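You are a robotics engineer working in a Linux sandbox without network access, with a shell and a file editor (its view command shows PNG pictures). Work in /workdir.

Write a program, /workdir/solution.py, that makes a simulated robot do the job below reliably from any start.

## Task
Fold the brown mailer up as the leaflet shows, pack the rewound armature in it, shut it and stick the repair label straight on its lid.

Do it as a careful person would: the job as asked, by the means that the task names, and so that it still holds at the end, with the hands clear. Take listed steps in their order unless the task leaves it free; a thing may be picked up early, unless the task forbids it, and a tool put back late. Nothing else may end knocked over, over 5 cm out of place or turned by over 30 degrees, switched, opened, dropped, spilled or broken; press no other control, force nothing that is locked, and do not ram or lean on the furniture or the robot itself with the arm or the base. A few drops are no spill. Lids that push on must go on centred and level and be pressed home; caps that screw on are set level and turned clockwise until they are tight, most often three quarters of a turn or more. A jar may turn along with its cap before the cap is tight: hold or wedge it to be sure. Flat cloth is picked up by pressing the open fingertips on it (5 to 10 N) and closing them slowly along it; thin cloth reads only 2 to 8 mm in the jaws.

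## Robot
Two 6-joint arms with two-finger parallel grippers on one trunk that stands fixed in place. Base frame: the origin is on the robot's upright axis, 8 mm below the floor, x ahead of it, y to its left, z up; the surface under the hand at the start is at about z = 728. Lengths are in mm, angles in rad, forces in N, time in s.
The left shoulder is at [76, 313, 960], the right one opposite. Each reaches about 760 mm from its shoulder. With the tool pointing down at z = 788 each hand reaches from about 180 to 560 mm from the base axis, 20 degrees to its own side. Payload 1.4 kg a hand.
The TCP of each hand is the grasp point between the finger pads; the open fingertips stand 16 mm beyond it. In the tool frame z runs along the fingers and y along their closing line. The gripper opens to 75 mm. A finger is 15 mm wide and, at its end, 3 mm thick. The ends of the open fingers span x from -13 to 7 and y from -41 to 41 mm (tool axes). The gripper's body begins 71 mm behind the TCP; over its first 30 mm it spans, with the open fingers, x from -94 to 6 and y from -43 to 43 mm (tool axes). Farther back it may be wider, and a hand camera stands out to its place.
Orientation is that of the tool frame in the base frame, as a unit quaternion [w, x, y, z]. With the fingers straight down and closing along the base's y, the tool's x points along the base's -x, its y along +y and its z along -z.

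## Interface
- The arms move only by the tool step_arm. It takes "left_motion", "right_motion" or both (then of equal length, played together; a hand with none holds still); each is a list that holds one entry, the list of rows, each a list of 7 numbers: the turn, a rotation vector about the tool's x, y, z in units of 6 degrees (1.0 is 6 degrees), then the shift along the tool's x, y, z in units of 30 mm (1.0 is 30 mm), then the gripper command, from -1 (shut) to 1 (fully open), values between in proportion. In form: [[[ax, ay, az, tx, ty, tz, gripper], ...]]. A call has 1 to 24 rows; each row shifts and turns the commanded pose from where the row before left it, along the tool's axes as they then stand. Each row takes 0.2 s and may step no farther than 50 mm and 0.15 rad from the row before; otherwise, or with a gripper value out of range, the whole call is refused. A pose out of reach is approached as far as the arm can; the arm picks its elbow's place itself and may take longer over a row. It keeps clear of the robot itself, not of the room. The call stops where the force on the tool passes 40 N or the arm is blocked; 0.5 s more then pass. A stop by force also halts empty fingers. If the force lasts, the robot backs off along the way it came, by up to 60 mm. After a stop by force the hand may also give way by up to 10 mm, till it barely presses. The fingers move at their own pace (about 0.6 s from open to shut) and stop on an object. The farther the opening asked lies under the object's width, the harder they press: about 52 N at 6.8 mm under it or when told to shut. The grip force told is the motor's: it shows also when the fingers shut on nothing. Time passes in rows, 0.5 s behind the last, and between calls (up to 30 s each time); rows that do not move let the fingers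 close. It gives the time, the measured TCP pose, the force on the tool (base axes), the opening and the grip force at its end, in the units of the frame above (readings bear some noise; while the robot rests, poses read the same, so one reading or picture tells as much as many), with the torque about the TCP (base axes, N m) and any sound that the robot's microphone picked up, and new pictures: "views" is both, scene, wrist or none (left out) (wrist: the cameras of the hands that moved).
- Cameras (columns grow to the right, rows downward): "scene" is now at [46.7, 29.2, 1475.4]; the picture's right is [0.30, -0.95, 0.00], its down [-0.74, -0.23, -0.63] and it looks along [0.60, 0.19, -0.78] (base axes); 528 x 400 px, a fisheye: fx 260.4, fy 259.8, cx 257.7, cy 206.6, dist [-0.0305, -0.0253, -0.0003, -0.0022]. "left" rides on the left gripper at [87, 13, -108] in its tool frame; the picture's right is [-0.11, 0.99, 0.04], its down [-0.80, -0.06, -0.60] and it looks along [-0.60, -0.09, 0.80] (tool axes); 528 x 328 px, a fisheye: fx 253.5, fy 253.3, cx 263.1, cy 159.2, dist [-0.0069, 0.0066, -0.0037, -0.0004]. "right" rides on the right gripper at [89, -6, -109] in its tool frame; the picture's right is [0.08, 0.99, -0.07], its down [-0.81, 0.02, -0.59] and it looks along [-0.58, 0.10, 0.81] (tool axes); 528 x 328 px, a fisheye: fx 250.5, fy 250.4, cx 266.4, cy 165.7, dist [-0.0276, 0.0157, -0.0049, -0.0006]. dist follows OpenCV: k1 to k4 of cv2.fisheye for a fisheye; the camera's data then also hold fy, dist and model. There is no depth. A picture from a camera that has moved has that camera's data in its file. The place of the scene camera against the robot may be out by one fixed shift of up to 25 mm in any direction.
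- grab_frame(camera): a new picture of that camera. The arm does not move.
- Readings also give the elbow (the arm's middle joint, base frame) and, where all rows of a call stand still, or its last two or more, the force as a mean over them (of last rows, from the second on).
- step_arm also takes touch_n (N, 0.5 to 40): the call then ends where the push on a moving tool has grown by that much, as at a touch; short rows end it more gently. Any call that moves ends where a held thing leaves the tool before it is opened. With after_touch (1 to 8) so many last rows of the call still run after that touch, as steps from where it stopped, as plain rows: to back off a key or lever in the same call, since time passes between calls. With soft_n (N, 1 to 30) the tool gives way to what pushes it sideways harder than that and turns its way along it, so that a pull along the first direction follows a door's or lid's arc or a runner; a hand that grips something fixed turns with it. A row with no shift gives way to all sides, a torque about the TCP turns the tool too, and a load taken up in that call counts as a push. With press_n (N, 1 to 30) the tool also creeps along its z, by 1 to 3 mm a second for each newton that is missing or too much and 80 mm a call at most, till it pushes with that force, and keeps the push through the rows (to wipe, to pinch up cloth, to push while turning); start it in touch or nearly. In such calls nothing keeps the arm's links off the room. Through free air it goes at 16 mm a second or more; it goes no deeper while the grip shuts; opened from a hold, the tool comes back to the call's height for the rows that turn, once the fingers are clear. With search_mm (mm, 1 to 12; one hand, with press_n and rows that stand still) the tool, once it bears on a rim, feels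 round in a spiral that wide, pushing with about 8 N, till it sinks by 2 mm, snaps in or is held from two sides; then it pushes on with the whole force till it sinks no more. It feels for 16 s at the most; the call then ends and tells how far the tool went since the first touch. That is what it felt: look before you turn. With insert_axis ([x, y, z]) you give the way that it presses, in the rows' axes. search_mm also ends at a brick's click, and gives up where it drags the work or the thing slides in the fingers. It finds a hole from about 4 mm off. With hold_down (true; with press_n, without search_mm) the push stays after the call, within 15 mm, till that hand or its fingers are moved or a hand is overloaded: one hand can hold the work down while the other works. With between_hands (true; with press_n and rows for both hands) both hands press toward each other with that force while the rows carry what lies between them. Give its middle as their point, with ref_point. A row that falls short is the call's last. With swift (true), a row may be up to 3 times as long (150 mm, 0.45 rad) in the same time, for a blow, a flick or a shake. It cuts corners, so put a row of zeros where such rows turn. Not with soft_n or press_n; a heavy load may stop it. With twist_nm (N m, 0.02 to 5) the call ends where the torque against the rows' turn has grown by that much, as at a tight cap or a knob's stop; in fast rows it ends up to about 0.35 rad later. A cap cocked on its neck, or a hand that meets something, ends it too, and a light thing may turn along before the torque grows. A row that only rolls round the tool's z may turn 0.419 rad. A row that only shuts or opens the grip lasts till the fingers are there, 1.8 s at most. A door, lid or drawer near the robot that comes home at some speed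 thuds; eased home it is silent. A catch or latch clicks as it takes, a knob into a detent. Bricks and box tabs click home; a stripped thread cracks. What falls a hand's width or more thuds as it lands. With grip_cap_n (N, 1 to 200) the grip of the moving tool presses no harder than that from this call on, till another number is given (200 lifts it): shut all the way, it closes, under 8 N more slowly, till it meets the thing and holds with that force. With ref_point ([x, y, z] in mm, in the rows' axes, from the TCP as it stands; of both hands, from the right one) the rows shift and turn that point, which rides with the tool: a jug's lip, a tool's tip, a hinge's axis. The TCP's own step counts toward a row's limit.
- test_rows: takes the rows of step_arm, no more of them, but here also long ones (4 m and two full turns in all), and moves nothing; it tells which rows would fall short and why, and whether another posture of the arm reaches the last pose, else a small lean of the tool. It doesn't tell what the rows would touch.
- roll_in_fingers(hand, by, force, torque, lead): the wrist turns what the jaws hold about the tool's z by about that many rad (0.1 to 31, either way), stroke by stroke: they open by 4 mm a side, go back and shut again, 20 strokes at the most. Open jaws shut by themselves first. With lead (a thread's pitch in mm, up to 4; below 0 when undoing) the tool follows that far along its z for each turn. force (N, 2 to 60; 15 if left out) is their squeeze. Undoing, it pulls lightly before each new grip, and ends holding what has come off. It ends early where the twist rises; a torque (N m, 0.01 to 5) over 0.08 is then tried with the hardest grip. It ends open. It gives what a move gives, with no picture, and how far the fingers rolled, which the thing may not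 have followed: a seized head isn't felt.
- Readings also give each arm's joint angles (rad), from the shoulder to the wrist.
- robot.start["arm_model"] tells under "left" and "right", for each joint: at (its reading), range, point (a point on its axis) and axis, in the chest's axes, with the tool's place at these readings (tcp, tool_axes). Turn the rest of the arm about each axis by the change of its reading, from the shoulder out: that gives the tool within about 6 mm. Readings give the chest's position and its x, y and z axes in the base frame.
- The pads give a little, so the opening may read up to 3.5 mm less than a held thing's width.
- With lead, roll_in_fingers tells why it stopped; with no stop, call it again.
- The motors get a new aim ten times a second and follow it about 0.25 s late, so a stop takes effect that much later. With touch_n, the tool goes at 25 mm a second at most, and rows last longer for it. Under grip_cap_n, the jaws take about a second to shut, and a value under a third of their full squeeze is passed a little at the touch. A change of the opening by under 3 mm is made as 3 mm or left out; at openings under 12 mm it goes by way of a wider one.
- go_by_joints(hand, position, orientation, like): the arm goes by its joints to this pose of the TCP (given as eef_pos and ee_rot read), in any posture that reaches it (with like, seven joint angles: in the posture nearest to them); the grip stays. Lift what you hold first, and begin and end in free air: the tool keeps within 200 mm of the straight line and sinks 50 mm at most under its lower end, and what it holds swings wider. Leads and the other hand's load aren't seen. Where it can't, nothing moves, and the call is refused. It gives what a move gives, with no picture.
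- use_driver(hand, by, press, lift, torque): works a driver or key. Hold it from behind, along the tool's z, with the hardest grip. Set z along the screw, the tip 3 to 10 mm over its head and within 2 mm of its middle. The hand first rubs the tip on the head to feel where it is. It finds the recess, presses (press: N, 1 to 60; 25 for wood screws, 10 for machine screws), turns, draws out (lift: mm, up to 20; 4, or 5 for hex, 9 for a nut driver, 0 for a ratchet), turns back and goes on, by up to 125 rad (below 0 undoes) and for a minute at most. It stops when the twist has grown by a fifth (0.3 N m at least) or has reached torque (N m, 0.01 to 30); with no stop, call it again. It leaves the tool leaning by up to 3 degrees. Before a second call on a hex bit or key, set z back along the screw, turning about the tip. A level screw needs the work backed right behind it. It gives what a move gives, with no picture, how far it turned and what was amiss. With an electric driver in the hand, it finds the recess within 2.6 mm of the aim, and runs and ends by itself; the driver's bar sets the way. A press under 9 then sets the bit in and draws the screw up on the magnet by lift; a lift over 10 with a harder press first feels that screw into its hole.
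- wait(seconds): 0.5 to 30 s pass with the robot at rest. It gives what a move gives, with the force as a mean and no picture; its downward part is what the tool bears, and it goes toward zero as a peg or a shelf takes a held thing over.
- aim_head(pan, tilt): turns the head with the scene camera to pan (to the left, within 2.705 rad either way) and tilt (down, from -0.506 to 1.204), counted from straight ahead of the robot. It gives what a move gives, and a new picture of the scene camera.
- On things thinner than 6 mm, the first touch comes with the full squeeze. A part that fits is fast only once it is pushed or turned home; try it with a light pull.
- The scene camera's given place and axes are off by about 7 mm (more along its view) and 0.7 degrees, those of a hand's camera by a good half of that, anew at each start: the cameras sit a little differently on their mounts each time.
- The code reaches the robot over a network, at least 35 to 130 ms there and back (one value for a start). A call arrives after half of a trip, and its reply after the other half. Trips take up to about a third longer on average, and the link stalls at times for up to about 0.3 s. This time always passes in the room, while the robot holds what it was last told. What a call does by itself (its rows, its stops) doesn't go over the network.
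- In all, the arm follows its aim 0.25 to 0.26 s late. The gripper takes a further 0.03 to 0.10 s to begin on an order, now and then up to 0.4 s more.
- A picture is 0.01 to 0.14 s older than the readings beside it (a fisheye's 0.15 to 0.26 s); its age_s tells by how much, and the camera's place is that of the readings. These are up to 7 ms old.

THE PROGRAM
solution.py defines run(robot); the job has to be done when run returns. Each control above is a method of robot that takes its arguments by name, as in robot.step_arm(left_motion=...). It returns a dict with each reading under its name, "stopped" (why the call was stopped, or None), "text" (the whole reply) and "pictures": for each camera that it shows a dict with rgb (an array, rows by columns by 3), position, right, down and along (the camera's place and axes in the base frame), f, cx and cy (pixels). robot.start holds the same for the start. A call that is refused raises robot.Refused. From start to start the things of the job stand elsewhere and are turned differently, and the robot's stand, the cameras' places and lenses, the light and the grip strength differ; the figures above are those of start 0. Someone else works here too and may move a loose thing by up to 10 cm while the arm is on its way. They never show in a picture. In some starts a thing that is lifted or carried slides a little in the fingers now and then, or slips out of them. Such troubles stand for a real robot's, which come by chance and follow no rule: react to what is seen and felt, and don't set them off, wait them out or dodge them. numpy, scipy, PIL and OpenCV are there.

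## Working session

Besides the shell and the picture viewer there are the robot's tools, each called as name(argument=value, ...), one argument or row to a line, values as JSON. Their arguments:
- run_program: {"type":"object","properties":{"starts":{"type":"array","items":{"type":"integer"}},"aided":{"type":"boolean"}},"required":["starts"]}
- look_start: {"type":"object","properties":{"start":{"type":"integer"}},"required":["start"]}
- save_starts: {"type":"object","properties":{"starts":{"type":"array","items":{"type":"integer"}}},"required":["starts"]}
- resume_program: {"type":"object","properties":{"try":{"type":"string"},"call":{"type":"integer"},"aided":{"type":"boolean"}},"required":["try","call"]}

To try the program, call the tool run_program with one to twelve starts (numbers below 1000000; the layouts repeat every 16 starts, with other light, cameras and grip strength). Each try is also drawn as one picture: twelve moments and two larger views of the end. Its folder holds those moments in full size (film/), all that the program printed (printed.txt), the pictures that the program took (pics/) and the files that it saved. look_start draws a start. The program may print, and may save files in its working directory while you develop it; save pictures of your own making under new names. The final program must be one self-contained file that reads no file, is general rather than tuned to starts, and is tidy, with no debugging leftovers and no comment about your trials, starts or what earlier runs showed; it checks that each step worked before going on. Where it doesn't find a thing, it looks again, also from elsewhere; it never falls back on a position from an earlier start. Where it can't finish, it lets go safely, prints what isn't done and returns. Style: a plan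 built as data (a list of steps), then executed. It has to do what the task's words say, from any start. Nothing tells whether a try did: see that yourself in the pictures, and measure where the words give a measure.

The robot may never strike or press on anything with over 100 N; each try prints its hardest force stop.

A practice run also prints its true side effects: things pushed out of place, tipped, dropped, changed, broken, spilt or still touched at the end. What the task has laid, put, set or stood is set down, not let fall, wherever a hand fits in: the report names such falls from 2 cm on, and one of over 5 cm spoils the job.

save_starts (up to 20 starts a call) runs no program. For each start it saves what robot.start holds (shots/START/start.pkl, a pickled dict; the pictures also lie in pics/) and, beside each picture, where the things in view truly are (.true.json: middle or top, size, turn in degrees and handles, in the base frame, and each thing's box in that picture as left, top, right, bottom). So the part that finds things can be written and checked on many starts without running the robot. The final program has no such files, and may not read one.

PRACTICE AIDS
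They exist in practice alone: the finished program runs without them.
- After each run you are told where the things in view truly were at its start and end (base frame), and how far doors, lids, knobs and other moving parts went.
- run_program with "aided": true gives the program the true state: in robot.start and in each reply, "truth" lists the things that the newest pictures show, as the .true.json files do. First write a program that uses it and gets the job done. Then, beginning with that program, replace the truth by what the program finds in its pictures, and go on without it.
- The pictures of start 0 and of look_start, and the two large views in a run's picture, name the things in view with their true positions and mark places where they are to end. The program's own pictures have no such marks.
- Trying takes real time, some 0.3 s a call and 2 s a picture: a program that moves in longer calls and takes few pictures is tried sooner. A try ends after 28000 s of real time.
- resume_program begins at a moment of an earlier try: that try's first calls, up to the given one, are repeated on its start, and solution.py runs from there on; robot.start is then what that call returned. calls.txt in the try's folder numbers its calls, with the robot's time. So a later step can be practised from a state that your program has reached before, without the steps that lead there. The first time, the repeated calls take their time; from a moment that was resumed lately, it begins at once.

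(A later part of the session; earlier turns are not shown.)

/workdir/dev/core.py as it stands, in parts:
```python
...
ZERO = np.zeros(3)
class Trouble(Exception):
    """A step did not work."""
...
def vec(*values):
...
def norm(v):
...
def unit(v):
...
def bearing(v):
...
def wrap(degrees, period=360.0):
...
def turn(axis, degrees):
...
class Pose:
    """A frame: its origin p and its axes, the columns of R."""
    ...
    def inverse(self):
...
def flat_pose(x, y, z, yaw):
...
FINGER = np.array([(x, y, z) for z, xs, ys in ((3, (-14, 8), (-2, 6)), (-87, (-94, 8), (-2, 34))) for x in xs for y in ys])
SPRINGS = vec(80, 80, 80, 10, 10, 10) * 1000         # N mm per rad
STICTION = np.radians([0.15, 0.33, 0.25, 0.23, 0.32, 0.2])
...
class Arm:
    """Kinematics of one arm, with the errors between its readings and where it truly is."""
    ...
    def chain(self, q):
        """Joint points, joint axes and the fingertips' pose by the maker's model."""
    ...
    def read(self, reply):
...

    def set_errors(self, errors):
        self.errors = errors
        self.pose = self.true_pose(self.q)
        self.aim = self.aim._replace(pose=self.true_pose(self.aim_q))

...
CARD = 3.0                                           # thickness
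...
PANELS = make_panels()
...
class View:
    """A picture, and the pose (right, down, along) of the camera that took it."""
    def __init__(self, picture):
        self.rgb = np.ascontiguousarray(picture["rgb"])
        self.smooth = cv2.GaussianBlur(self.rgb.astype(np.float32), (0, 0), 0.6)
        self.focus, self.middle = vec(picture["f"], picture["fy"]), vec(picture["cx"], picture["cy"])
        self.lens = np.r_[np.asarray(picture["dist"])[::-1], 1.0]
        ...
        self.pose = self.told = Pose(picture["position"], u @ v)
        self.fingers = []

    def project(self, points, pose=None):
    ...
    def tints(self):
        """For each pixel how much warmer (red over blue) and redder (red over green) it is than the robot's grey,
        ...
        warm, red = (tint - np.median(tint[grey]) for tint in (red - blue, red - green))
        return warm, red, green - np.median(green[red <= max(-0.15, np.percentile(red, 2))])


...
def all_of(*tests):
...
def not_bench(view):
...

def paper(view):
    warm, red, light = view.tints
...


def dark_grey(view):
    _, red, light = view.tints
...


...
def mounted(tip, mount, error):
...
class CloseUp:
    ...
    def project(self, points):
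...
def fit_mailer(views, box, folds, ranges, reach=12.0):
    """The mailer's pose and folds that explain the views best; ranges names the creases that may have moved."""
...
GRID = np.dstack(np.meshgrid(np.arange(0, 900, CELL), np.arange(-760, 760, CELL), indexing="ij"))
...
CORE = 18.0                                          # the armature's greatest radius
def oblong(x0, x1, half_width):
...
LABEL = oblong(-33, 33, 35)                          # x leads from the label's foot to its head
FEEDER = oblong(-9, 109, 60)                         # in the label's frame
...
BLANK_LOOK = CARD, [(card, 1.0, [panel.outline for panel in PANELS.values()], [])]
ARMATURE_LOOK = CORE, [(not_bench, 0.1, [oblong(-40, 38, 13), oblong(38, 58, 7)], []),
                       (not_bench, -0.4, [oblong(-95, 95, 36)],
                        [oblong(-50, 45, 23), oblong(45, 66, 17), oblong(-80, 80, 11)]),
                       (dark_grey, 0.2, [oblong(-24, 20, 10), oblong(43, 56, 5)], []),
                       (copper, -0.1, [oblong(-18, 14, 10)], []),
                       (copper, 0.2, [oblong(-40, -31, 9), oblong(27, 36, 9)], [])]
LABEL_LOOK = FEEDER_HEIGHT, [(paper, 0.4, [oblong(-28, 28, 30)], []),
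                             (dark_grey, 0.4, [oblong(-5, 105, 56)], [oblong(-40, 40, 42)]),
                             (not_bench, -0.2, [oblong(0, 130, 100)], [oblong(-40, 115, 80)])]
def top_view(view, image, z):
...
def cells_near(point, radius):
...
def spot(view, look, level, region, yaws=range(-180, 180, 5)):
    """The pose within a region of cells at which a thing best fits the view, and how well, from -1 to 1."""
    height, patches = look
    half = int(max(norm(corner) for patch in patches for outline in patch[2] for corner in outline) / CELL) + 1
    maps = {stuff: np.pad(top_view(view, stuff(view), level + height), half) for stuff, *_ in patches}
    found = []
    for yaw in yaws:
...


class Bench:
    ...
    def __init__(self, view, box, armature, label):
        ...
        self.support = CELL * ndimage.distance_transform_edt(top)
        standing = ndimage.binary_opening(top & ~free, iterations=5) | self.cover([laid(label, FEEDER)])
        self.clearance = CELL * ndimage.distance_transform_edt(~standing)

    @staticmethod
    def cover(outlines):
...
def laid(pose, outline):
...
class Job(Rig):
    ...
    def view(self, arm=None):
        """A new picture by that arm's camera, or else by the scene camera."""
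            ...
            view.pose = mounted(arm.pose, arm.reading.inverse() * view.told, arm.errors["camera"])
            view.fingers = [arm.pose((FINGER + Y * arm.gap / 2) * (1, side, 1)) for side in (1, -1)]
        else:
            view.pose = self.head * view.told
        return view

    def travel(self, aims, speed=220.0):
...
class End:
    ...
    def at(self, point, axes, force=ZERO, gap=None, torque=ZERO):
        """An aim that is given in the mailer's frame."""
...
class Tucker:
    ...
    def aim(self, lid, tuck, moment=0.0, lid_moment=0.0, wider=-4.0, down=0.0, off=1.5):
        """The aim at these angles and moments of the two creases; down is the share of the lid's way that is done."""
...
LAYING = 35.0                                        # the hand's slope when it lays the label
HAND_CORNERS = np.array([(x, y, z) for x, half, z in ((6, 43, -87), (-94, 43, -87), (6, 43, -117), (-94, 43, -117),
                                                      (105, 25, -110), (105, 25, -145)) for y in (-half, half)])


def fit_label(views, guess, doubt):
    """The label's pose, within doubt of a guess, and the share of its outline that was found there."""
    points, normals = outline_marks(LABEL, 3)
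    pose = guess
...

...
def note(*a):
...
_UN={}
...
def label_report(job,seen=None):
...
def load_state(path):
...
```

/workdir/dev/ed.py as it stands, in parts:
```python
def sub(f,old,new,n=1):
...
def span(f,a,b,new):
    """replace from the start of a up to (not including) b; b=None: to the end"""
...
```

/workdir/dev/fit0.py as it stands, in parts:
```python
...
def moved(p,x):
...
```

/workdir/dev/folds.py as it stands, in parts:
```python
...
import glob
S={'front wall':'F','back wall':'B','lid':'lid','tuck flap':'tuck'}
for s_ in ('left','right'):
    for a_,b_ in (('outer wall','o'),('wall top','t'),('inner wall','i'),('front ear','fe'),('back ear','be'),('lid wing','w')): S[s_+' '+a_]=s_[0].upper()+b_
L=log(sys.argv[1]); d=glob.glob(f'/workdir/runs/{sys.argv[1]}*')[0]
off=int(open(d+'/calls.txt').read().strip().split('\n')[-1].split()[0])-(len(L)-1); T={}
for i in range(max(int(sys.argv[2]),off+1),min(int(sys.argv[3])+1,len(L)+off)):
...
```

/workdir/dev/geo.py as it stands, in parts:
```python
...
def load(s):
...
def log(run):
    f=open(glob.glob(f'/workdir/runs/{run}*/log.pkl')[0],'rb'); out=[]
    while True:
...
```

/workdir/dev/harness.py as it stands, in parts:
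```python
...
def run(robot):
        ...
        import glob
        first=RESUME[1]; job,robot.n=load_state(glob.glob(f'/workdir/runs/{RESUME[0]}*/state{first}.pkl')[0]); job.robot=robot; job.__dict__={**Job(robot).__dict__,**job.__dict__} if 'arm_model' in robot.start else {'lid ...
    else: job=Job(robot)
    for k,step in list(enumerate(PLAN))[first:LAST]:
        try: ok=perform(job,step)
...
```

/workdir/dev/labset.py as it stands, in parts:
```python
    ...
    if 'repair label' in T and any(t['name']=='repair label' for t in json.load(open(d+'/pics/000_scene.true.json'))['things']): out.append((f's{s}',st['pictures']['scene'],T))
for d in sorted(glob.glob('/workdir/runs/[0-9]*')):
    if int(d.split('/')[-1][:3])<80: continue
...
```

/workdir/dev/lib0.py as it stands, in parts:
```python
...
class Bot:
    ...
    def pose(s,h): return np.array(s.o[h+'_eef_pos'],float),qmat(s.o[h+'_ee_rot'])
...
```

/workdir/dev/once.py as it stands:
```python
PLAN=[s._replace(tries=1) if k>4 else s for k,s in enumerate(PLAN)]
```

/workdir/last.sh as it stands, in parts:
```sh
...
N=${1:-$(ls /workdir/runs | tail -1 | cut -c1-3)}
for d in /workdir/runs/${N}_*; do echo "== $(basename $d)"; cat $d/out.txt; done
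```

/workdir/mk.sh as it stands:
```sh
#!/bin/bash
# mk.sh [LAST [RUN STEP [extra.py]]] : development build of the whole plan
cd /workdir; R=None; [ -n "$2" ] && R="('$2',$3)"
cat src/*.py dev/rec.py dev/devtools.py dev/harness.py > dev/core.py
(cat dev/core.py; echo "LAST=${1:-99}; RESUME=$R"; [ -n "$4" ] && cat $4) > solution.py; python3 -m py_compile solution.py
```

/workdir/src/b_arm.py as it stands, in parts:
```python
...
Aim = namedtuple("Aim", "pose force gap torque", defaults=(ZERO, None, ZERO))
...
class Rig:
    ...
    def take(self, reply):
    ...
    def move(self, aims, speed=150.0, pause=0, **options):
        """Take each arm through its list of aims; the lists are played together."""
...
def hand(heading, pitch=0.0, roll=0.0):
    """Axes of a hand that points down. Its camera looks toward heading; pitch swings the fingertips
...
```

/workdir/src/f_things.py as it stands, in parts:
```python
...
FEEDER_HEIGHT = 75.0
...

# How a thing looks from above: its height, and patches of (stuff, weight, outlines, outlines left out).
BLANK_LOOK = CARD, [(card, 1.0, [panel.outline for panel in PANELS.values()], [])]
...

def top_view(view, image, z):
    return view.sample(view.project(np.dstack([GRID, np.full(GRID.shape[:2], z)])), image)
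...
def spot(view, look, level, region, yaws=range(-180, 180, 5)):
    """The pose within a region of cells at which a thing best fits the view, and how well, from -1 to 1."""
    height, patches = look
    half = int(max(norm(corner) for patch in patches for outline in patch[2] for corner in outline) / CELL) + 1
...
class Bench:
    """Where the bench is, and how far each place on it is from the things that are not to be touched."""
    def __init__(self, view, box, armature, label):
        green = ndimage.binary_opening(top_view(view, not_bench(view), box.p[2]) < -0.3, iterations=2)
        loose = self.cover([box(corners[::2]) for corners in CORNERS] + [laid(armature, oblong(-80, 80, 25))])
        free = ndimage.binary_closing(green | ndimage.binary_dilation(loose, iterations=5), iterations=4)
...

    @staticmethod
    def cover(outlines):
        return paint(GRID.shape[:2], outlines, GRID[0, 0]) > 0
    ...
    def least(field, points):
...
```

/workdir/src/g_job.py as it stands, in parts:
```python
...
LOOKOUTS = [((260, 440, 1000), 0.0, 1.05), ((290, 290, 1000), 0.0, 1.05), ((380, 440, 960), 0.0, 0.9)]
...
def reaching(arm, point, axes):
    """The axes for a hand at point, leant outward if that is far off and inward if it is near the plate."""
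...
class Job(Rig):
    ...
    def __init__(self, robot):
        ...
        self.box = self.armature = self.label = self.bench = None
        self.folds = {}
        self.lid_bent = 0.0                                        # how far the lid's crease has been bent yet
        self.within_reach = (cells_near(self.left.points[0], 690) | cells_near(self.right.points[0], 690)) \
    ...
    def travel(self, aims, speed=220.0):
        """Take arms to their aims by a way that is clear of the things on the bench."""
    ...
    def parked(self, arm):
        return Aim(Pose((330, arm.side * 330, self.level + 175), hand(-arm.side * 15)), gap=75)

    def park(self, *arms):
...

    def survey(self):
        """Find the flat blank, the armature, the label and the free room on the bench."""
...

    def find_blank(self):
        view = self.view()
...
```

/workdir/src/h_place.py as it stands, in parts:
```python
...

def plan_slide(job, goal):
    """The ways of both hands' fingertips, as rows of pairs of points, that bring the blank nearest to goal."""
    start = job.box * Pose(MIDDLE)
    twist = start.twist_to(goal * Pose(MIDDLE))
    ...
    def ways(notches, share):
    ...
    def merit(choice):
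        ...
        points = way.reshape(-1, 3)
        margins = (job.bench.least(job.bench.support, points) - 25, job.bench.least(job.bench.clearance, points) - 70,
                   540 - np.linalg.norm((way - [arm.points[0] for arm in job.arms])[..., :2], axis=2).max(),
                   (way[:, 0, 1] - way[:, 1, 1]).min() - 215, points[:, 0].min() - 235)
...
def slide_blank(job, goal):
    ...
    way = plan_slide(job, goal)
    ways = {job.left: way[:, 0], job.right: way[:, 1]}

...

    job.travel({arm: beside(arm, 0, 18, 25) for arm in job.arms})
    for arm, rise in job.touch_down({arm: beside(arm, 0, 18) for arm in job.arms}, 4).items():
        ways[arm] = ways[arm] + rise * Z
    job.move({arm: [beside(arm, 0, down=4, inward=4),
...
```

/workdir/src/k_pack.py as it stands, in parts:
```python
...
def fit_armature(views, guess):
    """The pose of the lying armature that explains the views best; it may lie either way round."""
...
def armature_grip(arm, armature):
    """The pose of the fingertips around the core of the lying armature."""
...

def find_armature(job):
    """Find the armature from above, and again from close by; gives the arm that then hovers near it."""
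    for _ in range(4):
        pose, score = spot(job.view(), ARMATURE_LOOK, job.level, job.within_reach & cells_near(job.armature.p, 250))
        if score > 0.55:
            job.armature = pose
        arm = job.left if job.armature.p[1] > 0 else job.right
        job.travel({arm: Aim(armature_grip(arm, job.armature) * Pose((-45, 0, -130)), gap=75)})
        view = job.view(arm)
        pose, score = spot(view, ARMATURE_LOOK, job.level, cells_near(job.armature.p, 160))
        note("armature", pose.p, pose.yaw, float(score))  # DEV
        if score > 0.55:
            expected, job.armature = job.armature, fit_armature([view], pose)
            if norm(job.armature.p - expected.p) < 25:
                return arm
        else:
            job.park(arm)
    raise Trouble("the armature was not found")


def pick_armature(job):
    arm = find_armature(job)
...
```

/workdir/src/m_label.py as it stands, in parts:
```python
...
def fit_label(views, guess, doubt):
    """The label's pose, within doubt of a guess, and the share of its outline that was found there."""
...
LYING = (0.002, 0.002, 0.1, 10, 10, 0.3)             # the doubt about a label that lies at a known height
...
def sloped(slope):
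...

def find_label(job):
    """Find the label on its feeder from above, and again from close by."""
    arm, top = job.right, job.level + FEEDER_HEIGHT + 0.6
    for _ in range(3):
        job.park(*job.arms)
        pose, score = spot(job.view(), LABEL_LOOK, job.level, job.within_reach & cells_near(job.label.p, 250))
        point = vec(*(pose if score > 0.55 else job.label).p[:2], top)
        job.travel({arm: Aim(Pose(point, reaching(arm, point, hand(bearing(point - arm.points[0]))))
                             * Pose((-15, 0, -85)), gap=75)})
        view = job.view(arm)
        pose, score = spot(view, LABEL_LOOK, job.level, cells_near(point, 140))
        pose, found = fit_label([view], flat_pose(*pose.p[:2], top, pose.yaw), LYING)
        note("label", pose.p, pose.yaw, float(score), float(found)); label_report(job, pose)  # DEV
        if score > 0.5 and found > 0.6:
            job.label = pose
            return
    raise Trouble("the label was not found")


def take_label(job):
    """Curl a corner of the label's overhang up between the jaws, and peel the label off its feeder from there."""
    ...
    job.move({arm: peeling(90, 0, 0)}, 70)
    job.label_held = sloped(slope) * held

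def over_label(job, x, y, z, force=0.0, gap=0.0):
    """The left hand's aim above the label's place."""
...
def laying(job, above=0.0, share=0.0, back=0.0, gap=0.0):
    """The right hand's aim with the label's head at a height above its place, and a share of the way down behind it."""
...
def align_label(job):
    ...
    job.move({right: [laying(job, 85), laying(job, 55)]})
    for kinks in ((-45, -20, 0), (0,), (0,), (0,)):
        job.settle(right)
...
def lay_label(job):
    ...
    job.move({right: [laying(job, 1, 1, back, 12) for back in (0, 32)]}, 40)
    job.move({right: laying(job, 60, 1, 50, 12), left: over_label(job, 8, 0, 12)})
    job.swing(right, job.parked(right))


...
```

```bash
cd /workdir && cat > tmp/e.py <<'E'
import sys; sys.path.insert(0,'dev')
from ed import *
f='src/d_vision.py'
span(f,'def paper(view):','def dark_grey','''def colourless(view):
    warm, red, _ = view.tints
    return all_of((0.55 - red / np.median(red[greenest(red)])) / 0.25, (0.27 - warm) / 0.08)


def paper(view):
    return all_of((view.tints[2] + 0.05) / 0.2, colourless(view))


def slate(view):
    return all_of((-0.1 - view.tints[2]) / 0.12, colourless(view))


''')
sub(f,'''green - np.median(green[red <= max(-0.15, np.percentile(red, 2))])
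''','''green - np.median(green[greenest(red)])


def greenest(red):
    return red <= max(-0.15, np.percentile(red, 2))
''')
sub(f,'''        self.fingers = []
''','''        self.fingers, self.links = [], []                          # the corners of what of the robot is in view
''')
f='src/f_things.py'
sub(f,'(dark_grey, 0.4, [oblong(-5, 105, 56)]','(slate, 0.4, [oblong(-5, 105, 56)]')
sub(f,'''    maps = {stuff: np.pad(top_view(view, stuff(view), level + height), half) for stuff, *_ in patches}
''','''    seen = np.ones(view.rgb.shape[:2], np.float32)
    for corners in view.links:
        cv2.fillConvexPoly(seen, cv2.convexHull(np.int32(view.project(corners))), 0)
    maps = {stuff: np.pad(top_view(view, seen * stuff(view), level + height), half) for stuff, *_ in patches}
''')
sub(f,'self.cover([laid(label, FEEDER)])','self.cover([laid(label, FEEDER), laid(label, LABEL)])')
sub(f,'''        standing = ndimage.binary_opening(top & ~free, iterations=5) | self.cover([laid(label, FEEDER), laid(label, LABEL)])
''','''        standing = ndimage.binary_opening(top & ~free, iterations=5)
        standing |= self.cover([laid(label, FEEDER), laid(label, LABEL)])
''')
f='src/b_arm.py'
sub(f,'''SPRINGS = vec''','''HAND_CORNERS = np.array([(x, y, z) for x, half, z in ((6, 43, -87), (-94, 43, -87), (6, 43, -117), (-94, 43, -117),
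                                                      (105, 25, -110), (105, 25, -145)) for y in (-half, half)])
SPRINGS = vec''')
sub(f,'''    def set_errors(self''','''    def fingers(self):
        return [self.pose((FINGER + Y * self.gap / 2) * (1, side, 1)) for side in (1, -1)]

    def links(self):
        """The corners of boxes around the hand and the links."""
        joints = [*self.chain(self.q)[0][1:], self.pose(-140 * Z)]
        cube = 45 * np.array([(x, y, z) for x in (-1, 1) for y in (-1, 1) for z in (-1, 1)])
        return [np.vstack([self.pose(HAND_CORNERS[:8]), *self.fingers()]),
                *(np.vstack([a + cube, b + cube]) for a, b in zip(joints, joints[1:]))]

    def set_errors(self''')
span('src/m_label.py','HAND_CORNERS = ','\n\ndef fit_label','')
f='src/g_job.py'
sub(f,'''            view.fingers = [arm.pose((FINGER + Y * arm.gap / 2) * (1, side, 1)) for side in (1, -1)]
''','''            view.fingers = arm.fingers()
''')
sub(f,'''            view.pose = self.head * view.told
''','''            view.pose = self.head * view.told
            view.links = self.left.links() + self.right.links()
''')
E
python3 tmp/e.py; ./mk.sh; sed -i 's/st\[.pictures.\]\[.scene.\],T))/st["pictures"]["scene"],T,st,st))/; s/o\[.pictures.\]\[.scene.\],dict(T)))/o["pictures"]["scene"],dict(T),{k:v for k,v in L[0][2].items() if k!="pictures"},{k:v for k,v in L[i-1][2].items() if k!="pictures"}))/' dev/labset.py; python3 dev/labset.py; cat > dev/evspot.py <<'E'
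import sys,time; sys.path.insert(0,'/workdir/dev')
from core import *
import geo
REG=(cells_near(vec(60,300),690)|cells_near(vec(60,-300),690))&(GRID[...,0]>190); O=[]; S=[]; ims=[]
for n,p,T,st,rd in pickle.load(open('tmp/labset.pkl','rb')):
    v=View(p); arms=[Arm(a,st) for a in('left','right')]; [a.read(rd) for a in arms]; v.links=arms[0].links()+arms[1].links(); o=[]; bad=False
    for k,look,dy in (('brown mailer',BLANK_LOOK,0),('rewound armature',ARMATURE_LOOK,0),('repair label',LABEL_LOOK,90)):
        q,sc=spot(v,look,720,REG); ok=k in T and norm(q.p[:2]-T[k]['centre'][:2])<50 and abs(wrap(q.yaw-T[k]['yaw']-dy,180 if 'arm' in k else 360))<15
        o+=[f'{100*sc:.0f}'+('' if ok else 'X' if k in T else '?')]; bad|=(sc<(.75 if dy else .65 if 'arm' in k else .3)) if ok else sc>.4
    if bad: O.append(f"{n}:"+' '.join(o))
    if n in('101_start5:8','101_start5:11','s14','s4'):
        im=v.rgb[...,::-1].copy(); [cv2.polylines(im,[cv2.convexHull(np.int32(v.project(c)))],1,(0,0,255)) for c in v.links]; ims.append(im)
print(' | '.join(O)); cv2.imwrite('tmp/a.png',np.hstack(ims[1:]))
E
python3 dev/evspot.py
```

```text
63
s15:78 88 58X | s19:77 89 51X | s20:72 63 36X | s21:52 47 90 | s23:91 48X 67X | s26:75 62 33X | s28:91 52X 93 | s29:87 92 54X | s3:73 60 61X | s5:40X 53 90 | s7:94 43X 36X | 087_start23:28:90 63 89 | 101_start5:8:42 90 41X
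```

View /workdir/tmp/a.png

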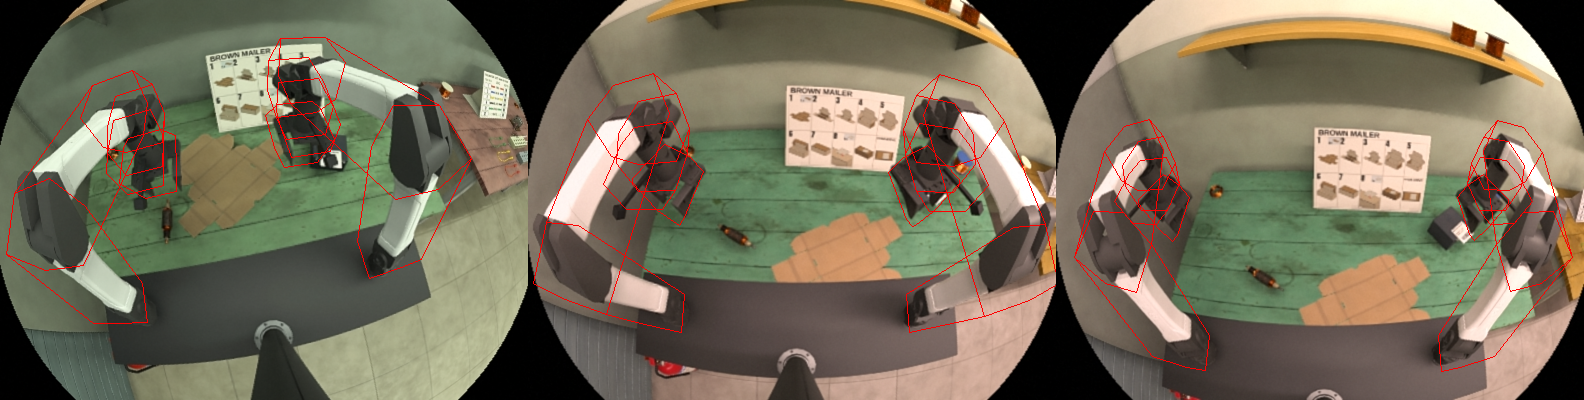

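```bash
cd /workdir && cat > dev/armset.py <<'E'
# close looks at the armature in whole runs: score and the share of each patch
import sys,glob; sys.path.insert(0,'/workdir/dev')
from core import *
from geo import log
import os
SET=pickle.load(open('tmp/armset.pkl','rb')) if os.path.exists('tmp/armset.pkl') else {}
for r in sys.argv[1:]:
  for d in sorted(glob.glob(f'/workdir/runs/{r}*')):
    L=log(d.split('/')[-1]); T={}
    for i,(nm,kw,o,tag) in enumerate(L):
        T.update({t['name']:t for t in o.get('truth') or []})
        if nm=='grab_frame' and kw['camera']=='left' and tag!='dev' and 'rewound armature' in T and L[i-1][0]=='step_arm' and L[i+1][0]=='step_arm':
            t=T['rewound armature']
            if not 100<norm(vec(*L[i-1][2]['left_eef_pos'])-t['centre'])<170 or i<26 or (46<i<300) or i>450 and t['centre'][1]<150: continue
            job,_=load_state(f"{d}/state{2 if i<100 else 12}.pkl"); a=job.left; a.read(L[i-1][2]); v=View(o['pictures']['left'])
            pose=mounted(a.pose,a.reading.inverse()*v.told,a.errors['camera']); SET[d.split('/')[-1]+f':{i}']=(o['pictures']['left'],pose.p,pose.R,job.level,t)
pickle.dump(SET,open('tmp/armset.pkl','wb')); ims=[]
for n,(p,pp,R,level,t) in SET.items():
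    v=View(p); v.pose=Pose(pp,R); q,sc=spot(v,ARMATURE_LOOK,level,cells_near(vec(*t['centre']),160))
    parts=[spot(v,(CORE,[(s,np.sign(w),*o)]),level,cells_near(q.p,1),[q.yaw])[1] for s,w,*o in ARMATURE_LOOK[1]]
    print(n,f'{sc:.2f}',(100*np.array(parts)).astype(int),(q.p[:2]-t['centre'][:2]),int(wrap(q.yaw-t['yaw'])))
    x,y=v.project(q(CORE*Z)).astype(int); ims.append(np.pad(v.rgb[...,::-1],((100,100),(100,100),(0,0)))[y+10:y+190,x+10:x+190])
cv2.imwrite('tmp/a.png',np.hstack(ims[-8:]))
E
python3 dev/armset.py 101 087
```

```text
101_start1:333 0.79 [94 62 99 51 95] [5. 1.] 0
101_start2:37 0.65 [77 57 96 59 45] [1. 4.] 1
101_start4:31 0.58 [79 33 88 75 56] [ 8. -2.] -179
101_start5:40 0.71 [79 62 82 84 68] [9. 1.] -5
101_start5:355 0.68 [82 60 99 72 40] [ 9. 11.] -1
087_start16:31 0.71 [84 57 85 71 76] [-2. -1.] -5
087_start16:338 0.80 [89 70 90 73 86] [-3.  8.] 5
087_start21:31 0.74 [90 62 96 64 72] [5. 5.] -5
```

View /workdir/tmp/a.png

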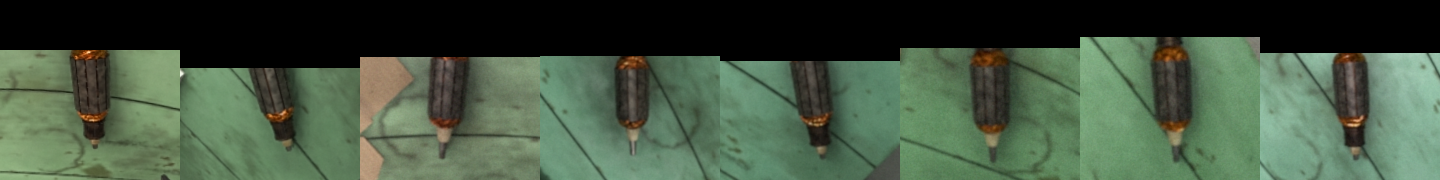

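```bash
cd /workdir && cat > tmp/e.py <<'E'
import sys; sys.path.insert(0,'dev')
from ed import *
f='src/f_things.py'
span(f,'# How a thing looks from above','def top_view','''# How a thing looks from above: its height, the least fit that counts, and patches of
# (stuff, weight, outlines, outlines left out).
Look = namedtuple("Look", "height least patches")
BLANK_LOOK = Look(CARD, 0.25, [(card, 1.0, [panel.outline for panel in PANELS.values()], [])])
ARMATURE_LOOK = Look(CORE, 0.55, [
    (not_bench, 0.1, [oblong(-40, 38, 13), oblong(38, 58, 7)], []),
    (not_bench, -0.4, [oblong(-95, 95, 36)], [oblong(-50, 45, 23), oblong(45, 66, 17), oblong(-80, 80, 11)]),
    (dark_grey, 0.2, [oblong(-24, 20, 10), oblong(43, 56, 5)], []),
    (copper, -0.1, [oblong(-18, 14, 10)], []),
    (copper, 0.2, [oblong(-40, -31, 9), oblong(27, 36, 9)], [])])
LABEL_LOOK = Look(FEEDER_HEIGHT, 0.72, [
    (paper, 0.4, [oblong(-28, 28, 30)], []),
    (slate, 0.4, [oblong(-5, 105, 56)], [oblong(-40, 40, 42)]),
    (not_bench, -0.2, [oblong(0, 130, 100)], [oblong(-40, 115, 80)])])


''')
sub(f,'height, patches = look','height, _, patches = look')
sub(f,'for corners in view.links:','for corners in view.links + view.fingers:')
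sub(f,'''    @staticmethod
    def cover''','''    def room_for(self, poses):
        """How far a hand at these poses keeps from the things that stand on the bench."""
        points = np.vstack([pose(HAND_HULL) for pose in poses])
        return self.least(self.clearance, points[points[:, 2] < self.level + FEEDER_HEIGHT + 20])

    @staticmethod
    def cover''')
sub(f,'''        green = ndimage.binary_opening(top_view(view, not_bench(view), box.p[2]) < -0.3, iterations=2)
''','''        self.level = box.p[2]
        green = ndimage.binary_opening(top_view(view, not_bench(view), self.level) < -0.3, iterations=2)
''')
sub('src/b_arm.py','SPRINGS = vec','HAND_HULL = np.vstack([ZERO, HAND_CORNERS[:4] / 3, HAND_CORNERS[:4] * 2 / 3, HAND_CORNERS])\nSPRINGS = vec')
f='src/g_job.py'
span(f,'    def survey(self):','    def find_blank','''    def search(self, *looks):
        """A view from above that shows all these things, and their poses."""
        for (x, y, z), pan, tilt in LOOKOUTS:
            self.travel({arm: Aim(Pose((x, arm.side * y, z), hand(-arm.side * 30)), gap=75) for arm in self.arms})
            self.take(self.robot.aim_head(pan=pan, tilt=tilt))
            view = self.view()
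            found = [spot(view, look, self.level, self.within_reach) for look in looks]
            note("search", [round(float(score), 2) for _, score in found])  # DEV
            if all(score > look.least for (_, score), look in zip(found, looks)):
                return view, *(pose for pose, _ in found)
        raise Trouble("a thing was not found on the bench")

    def survey(self):
        """Find the flat blank, the armature, the label and the free room on the bench."""
        view, self.box, self.armature, self.label = self.search(BLANK_LOOK, ARMATURE_LOOK, LABEL_LOOK)
        self.box = fit_mailer([view], self.box, {}, {})[0]
        self.bench = Bench(view, self.box, self.armature, self.label)

''')
sub(f,'''        self.folds = {}
''','''        self.sideways = self.facing = None                         # the two poses at which the mailer is worked
        self.label_held = None                                     # the hand's pose on the label that it holds
        self.folds = {}
''')
sub(f,'''        return Aim(Pose((330, arm.side * 330, self.level + 175), hand(-arm.side * 15)), gap=75)''',
'''        gap = 0 if arm is self.right and self.label_held else 75
        return Aim(Pose((330, arm.side * 330, self.level + 175), hand(-arm.side * 15)), gap=gap)''')
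f='src/k_pack.py'
span(f,'def find_armature','def pick_armature','''def find_armature(job):
    """Find the armature from close by; gives the arm that then hovers near it."""
    for _ in range(4):
        arm = job.left if job.armature.p[1] > 0 else job.right
        job.travel({arm: Aim(armature_grip(arm, job.armature) * Pose((-5, 0, -135)), gap=75)})
        view = job.view(arm)
        pose, score = spot(view, ARMATURE_LOOK, job.level, cells_near(job.armature.p, 160))
        note("armature", pose.p, pose.yaw, f"{score:.2f}")  # DEV
        if score > 0.5:
            expected, job.armature = job.armature, fit_armature([view], pose)
            if norm(job.armature.p - expected.p) < 25:
                return arm
        else:
            job.armature = job.search(ARMATURE_LOOK)[1]
    raise Trouble("the armature was not found")


''')
f='src/m_label.py'
span(f,'def find_label','def take_label','''def find_label(job):
    """Find the label on its feeder from close by."""
    arm, top = job.right, job.level + FEEDER_HEIGHT + 0.6
    job.park(*job.arms)
    for _ in range(3):
        point = vec(*job.label.p[:2], top)
        job.travel({arm: Aim(Pose(point, reaching(arm, point, hand(bearing(point - arm.points[0]))))
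                             * Pose((-15, 0, -85)), gap=75)})
        view = job.view(arm)
        pose, score = spot(view, LABEL_LOOK, job.level, cells_near(point, 140))
        pose, found = fit_label([view], flat_pose(*pose.p[:2], top, pose.yaw), LYING)
        note("label", pose.p, pose.yaw, f"{score:.2f} {found:.2f}"); label_report(job, pose)  # DEV
        if score > 0.45 and found > 0.6:
            job.label = pose
            return
        job.label = job.search(LABEL_LOOK)[1]
    raise Trouble("the label was not found")


''')
sub(f,'job.label_held = sloped(slope) * held','job.label_held = sloped(slope / 2) * held')
sub(f,'((-45, -20, 0), (0,), (0,), (0,))','((-40, -27, -13, 0, 13, 27), (0,), (0,), (0,))')
sub(f,'''    job.move({right: laying(job, 60, 1, 50, 12), left: over_label(job, 8, 0, 12)})
''','''    job.move({right: laying(job, 60, 1, 50, 12), left: over_label(job, 8, 0, 12)})
    job.label_held = None
''')
f='src/h_place.py'
span(f,'def plan_slide','    start = job.box','''def sliding(job, arm, points):
    """The poses of a hand on a way along the bench, turned so that it keeps clear, and by how much it does."""
    choices = []
    for heading in (15, -25, 55, 90):
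        poses = [Pose(point, reaching(arm, point, turn(X, -12 * arm.side) @ hand(-arm.side * heading))) for point in points]
        choices.append((poses, job.bench.room_for(poses)))
        if choices[-1][1] > 35:
            break
    return max(choices, key=lambda choice: choice[1])


def plan_slide(job, goal):
    """The ways of both hands' fingertips, as rows of pairs of points, that bring the blank nearest to goal."""
''')
sub(f,'''        margins = (job.bench.least(job.bench.support, points) - 25, job.bench.least(job.bench.clearance, points) - 70,
''','''        room = min(sliding(job, arm, with_lead_in(way)[:, k])[1] for k, arm in enumerate(job.arms))
        margins = (job.bench.least(job.bench.support, points) - 25, 3 * (room - 20),
''')
sub(f,'def sliding(job','''def with_lead_in(way):
    """The pairs of a way, and a wider pair before and after it."""
    first, last = (pair + 18 * np.outer((1, -1), unit(pair[0] - pair[1])) for pair in way[[0, -1]])
    return np.array([first, *way, last])


def sliding(job''')
span(f,'    ways = {job.left: way','    job.travel({arm: beside','''    ways = {arm: sliding(job, arm, with_lead_in(way)[:, k])[0][1:-1] for k, arm in enumerate(job.arms)}

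    def beside(arm, k, off=0.0, height=0.0, down=0.0, inward=0.0, onward=0.0):
        pose = ways[arm][k]
        out = unit((pose.p - way[k].mean(axis=0)) * (1, 1, 0))
        force = onward * unit(np.gradient([each.p for each in ways[arm]], axis=0)[k]) - inward * out - down * Z
        return Aim(Pose(off * out + height * Z) * pose, force, 0)

''')
sub(f,'ways[arm] = ways[arm] + rise * Z','ways[arm] = [Pose(rise * Z) * pose for pose in ways[arm]]')
E
python3 tmp/e.py; cat dev/dry.py; sed -n '/^def slide_blank/,/^def turn_sideways/p' src/h_place.py
```

```text
# kinematic dry run: arms follow their aims exactly; no pictures
import sys; sys.path.insert(0,'/workdir/dev')
import core; from core import *
class Fake:
    Refused=KeyError; truth={}; n=0
    def wait(s,**k): pass
WORST={}
def unreached(a,aim,q,lean):
    t=a.true_pose(q).twist_to(aim.pose)
    f=[f for f in traceback.extract_stack() if f.name not in('unreached','row_to','move','travel','park','<listcomp>','<dictcomp>','push_against','settle','follow')][-1]
    k=(f.name,a.name[0]); v=(int(np.degrees(norm(t[:3]))),int(norm(t[3:])),'P' if lean else ''.join(str(j+1) for j in range(6) if q[j]<max(a.low[j]+.05,ELBOW_BENT[j]+.01) or q[j]>a.high[j]-.05))
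    if v[0]>2: WORST[k]=max(WORST.get(k,(0,)),v)
TRACE=[]
def move(self,aims,speed=150.,pause=0,**o):
    paths={arm:[p] if isinstance(p,Aim) else list(p) for arm,p in aims.items()}
    for st in subdivided([{arm:p[min(k,len(p)-1)] for arm,p in paths.items()} for k in range(max(map(len,paths.values())))],300):
        for arm,aim in st.items(): arm.row_to(aim); arm.q=arm.aim_q; arm.pose=arm.true_pose(arm.q); arm.gap=max(aim.gap,2.2)
        TRACE.append([(a.q,a.pose) for a in self.arms])
core.unreached=unreached; Rig.move=move; Rig.settle=lambda *a,**k:None; Job.look=lambda *a:None
core.require=core.peek=core.note=lambda *a,**k:None
def job_at(path):
    job,_=load_state(path); job.robot=Fake(); job.lid_bent=0; WORST.clear(); TRACE.clear(); return job
def worst(): return ' '.join(f'{k[0]}.{k[1]}:{v[0]}/{v[1]}/{v[2]}' for k,v in WORST.items())
def slide_blank(job, goal):
    """Set the shut fingertips on the bench in two opposite notches of the blank, and carry it along between them."""
    way = plan_slide(job, goal)
    ways = {arm: sliding(job, arm, with_lead_in(way)[:, k])[0][1:-1] for k, arm in enumerate(job.arms)}

    def beside(arm, k, off=0.0, height=0.0, down=0.0, inward=0.0, onward=0.0):
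        pose = ways[arm][k]
        out = unit((pose.p - way[k].mean(axis=0)) * (1, 1, 0))
        force = onward * unit(np.gradient([each.p for each in ways[arm]], axis=0)[k]) - inward * out - down * Z
        return Aim(Pose(off * out + height * Z) * pose, force, 0)

    job.travel({arm: beside(arm, 0, 18, 25) for arm in job.arms})
    for arm, rise in job.touch_down({arm: beside(arm, 0, 18) for arm in job.arms}, 4).items():
        ways[arm] = [Pose(rise * Z) * pose for pose in ways[arm]]
    job.move({arm: [beside(arm, 0, down=4, inward=4),
                    *(beside(arm, k, down=4, inward=3, onward=2.5) for k in range(len(way)))] for arm in job.arms}, 70)
    line = unit(way[-1, 0] - way[-1, 1])
    for _ in range(3):                                           # friction holds the soft wrists back
        lags = np.array([(arm.aim.pose.p - arm.pose.p) * (1, 1, 0) for arm in job.arms])
        lags -= np.outer((lags - lags.mean(axis=0)) @ line, line)
        if max(map(norm, lags)) < 4:
            break
        job.move({arm: arm.aim._replace(force=arm.aim.force + lag / max(5, norm(lag) / 2.5))
                  for arm, lag in zip(job.arms, lags)})
    job.move({arm: [beside(arm, -1, 8), beside(arm, -1, 14, 25)] for arm in job.arms}, 70)
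    job.park(*job.arms)


def turn_sideways(job):
```

```bash
cd /workdir && cat >> dev/harness.py <<'E'
_row_to=Arm.row_to; _JOB=[None]
def _watch(arm,aim):
    job=_JOB[0]
    if job and job.bench and aim.pose.p[2]<job.level+90:
        r=job.bench.room_for([aim.pose])
        if r<12:
            f=[f for f in traceback.extract_stack() if f.name not in('_watch','move','travel','park','<listcomp>','<dictcomp>','push_against','settle','touch_down','swing')][-1]
            if f.name!='take_label': k=('NEAR '+f.name,'',arm.name[0]); _UN[k]=min(_UN.get(k,99),int(r))
    return _row_to(arm,aim)
Arm.row_to=_watch
E
sed -i 's/^    for k,step in list(enumerate(PLAN))\[first:LAST\]:/    _JOB[0]=job\n&/' dev/harness.py
sed -i "s/else {'lid_bent':0,/else {'lid_bent':0,'label_held':None,/" dev/harness.py
cat > sum.sh <<'E'
#!/bin/bash
# sum.sh [FROM [TO]]: brief account of runs; steps with trouble in full
cd /workdir; python3 - "$@" <<'PY'
import sys,glob,re; sys.path.insert(0,'dev')
from geo import log
import numpy as np
S={'front wall':'F','back wall':'B','lid':'lid','tuck flap':'tuck'}
for s_ in ('left','right'):
    for a_,b_ in (('outer wall','o'),('wall top','t'),('inner wall','i'),('front ear','fe'),('back ear','be'),('lid wing','w')): S[s_+' '+a_]=s_[0].upper()+b_
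runs=sorted(glob.glob('runs/[0-9]*'),key=lambda r:(r[5:8],int(r.split('start')[1]))); a=sys.argv[1:] or [runs[-1][5:8]]
for r in [r for r in runs if int(a[0])<=int(r[5:8])<=int(a[-1] if len(a)>1 else 999)]:
    try: t=open(r+'/out.txt').read()
    except OSError: print('==',r[5:],open(r+'/printed.txt').read().strip()[-600:]); continue
    steps=re.findall(r'#(\d+) (\d+):',t); L=log(r[5:]+'/')if 0 else log(r[5:]+'\0'*0) ; T={}; first={}; moved={}; at={}
    off=int(open(r+'/calls.txt').read().strip().split('\n')[-1].split()[0])-(len(L)-1)
    for i,(nm,kw,o,tag) in enumerate(L):
        for x in o.get('truth') or []:
            if 'now' in x: T[S[x['name'][13:]]]=int(round(x['now']))
            elif not x['name'].startswith(('brown','rewound')):
                d=np.linalg.norm(np.subtract(x['centre'],first.setdefault(x['name'],x['centre'])))
                if d>3.5 and (x['name']!='repair label' or 16 not in at): moved[x['name']]=(moved.get(x['name'],(i+off,))[0],int(d))
        for n,k in steps:
            if int(n)==i+off: at[int(k)]=dict(T)
    g=lambda k,*n:'/'.join(str(at[k].get(x)) for x in n) if k in at else '-'
    print('==',r[5:],'last',':'.join(steps[-1]) if steps else None,'slides',len(re.findall(r'^(?:.*?\| )?\d+ -?\d+ -?\d+ \|.*3:turn',t,re.M)) and len(re.findall(r'(?:^|(?<=\| ))\d+ -?\d+ -?\d+ (?=\|)',t,re.M))-1,'FB',g(6,'F','B'),g(9,'F','B'),'ears',g(9,'Lfe','Lbe','Rfe','Rbe'),'draws',t.count('.drawn'),g(11,'Lt','Rt'),'wings',g(15,'Lw','Rw','tuck'),'lid',g(16,'lid','tuck'),*re.findall(r'LAB [^t]*',t)[-1:],moved or '',*re.findall(r'NEAR \S+',t),*['STOP '+x[:34]+y[-20:] for x,y in re.findall(r'STOPPED (?:row \d+ )?([^[]*)\[([^|]*)',t)])
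    for l in t.strip().split('\n'):
        if not re.search(r'#\d+ \d+:',l) and not l.startswith('cpu') or 'CRASH' in l: print('   ',l[-700:])
PY
E
sed -i "s#f=open(glob.glob(f'/workdir/runs/{run}\*/log.pkl')\[0\],'rb')#f=open(sorted(glob.glob(f'/workdir/runs/{run}*/log.pkl'),key=len)[0],'rb')#" dev/geo.py
sed -i "s#d=glob.glob(f'/workdir/runs/{sys.argv\[1\]}\*')\[0\]#d=sorted(glob.glob(f'/workdir/runs/{sys.argv[1]}*'),key=len)[0]#" dev/show.py dev/force.py dev/folds.py
sed -i "s#load_state(glob.glob(f'/workdir/runs/{RESUME\[0\]}\*/state{first}.pkl')\[0\])#load_state(sorted(glob.glob(f'/workdir/runs/{RESUME[0]}*/state{first}.pkl'),key=len)[0])#" dev/harness.py
./sum.sh 101 101 | cut -c1-330; ./mk.sh 99 "" "" dev/once.py
```

```text
== 101_start1 last 503:18 slides 3 FB 85/86 85/73 ears 100/90/102/91 draws 2 95/94 wings 93/92/43 lid 92/88 {'label feeder': (479, 5)} STOP left w 2 (row 2: the arm would mee), (857, 'travel')] 
     look err -2,-1,1 tuck=88(112) | in hand [2.3 7.8 25. ] [-2.3 48.3 9.6] 0.2 | lab.err [20.6 -6.3 -29.7] -15.0 tilt 70 | lay the label on the lid: the label is not in the hand
== 101_start2 last 367:10 slides 10 FB 86/86 86/73 ears 102/85/100/89 draws 1 - wings - lid - {'repair label': (58, 115), 'label feeder': (134, 4)} STOP (right hand): the force on the too55, 'slide_blank')]  STOP (right hand): the force on the too55, 'slide_blank')]  STOP (left hand): the force on the tool55, 'slide_blank')] 
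     .tilt err 3,1,-1 tilt 4 B=81 |  .scooped err -4,1,0 B=90 Ri=10 Ro=26 Rt=11 |  .rolled err -3,2,1 Rfe=90 Ri=80 Ro=88 Rt=77 |  .open err -3,2,1 Ri=110 Rt=70 |  .drawn err -3,2,1 Ri=108 Rt=72 | False |  look err -3,1,-0 B=86 Lbe=85(74) Lfe=102(87) Ri=62(90) Ro=43 Rt=44(90) | roll the right side wall over its ears: the side wal
== 101_start4 last 296:10 slides 3 FB 86/86 86/67 ears 102/83/94/93 draws 1 - wings - lid -  STOP (right hand): the held thing left 395, 'latch_side')] 
     .tilt err 4,0,-1 tilt 3 B=82 |  .scooped err -3,1,-1 B=90 Ri=10 Ro=24 Rt=11 |  .rolled err -1,6,2 Rfe=91 Ri=52 Ro=90 Rt=99 | STOPPED row 3 (right hand): the held thing left the tool; the commanded pose is no [(1425, 'roll_side'), (1395, 'latch_side')] |  .open err -2,4,1 Ri=97 Rt=75 |  .drawn err -2,4,1 | False |  look err 
== 101_start5 last 506:17 slides 4 FB 86/85 87/72 ears 101/94/102/89 draws 2 94/95 wings 92/91/44 lid 92/88 
    label [694.6 -346.2 799. ] -100.2 0.2 0.4 | lab.err [178.5 -195.3 -0.1] 133.6 tilt 0 | label [695. -284.4 799. ] -179.2 0.2 0.2 | lab.err [227.1 199.6 -0.1] -147.4 tilt 0 | label [695.3 -286.2 799. ] -179.0 0.2 0.2 | lab.err [228.1 196.9 -0.1] -147.7 tilt 0 | take the label: the label was not found
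```

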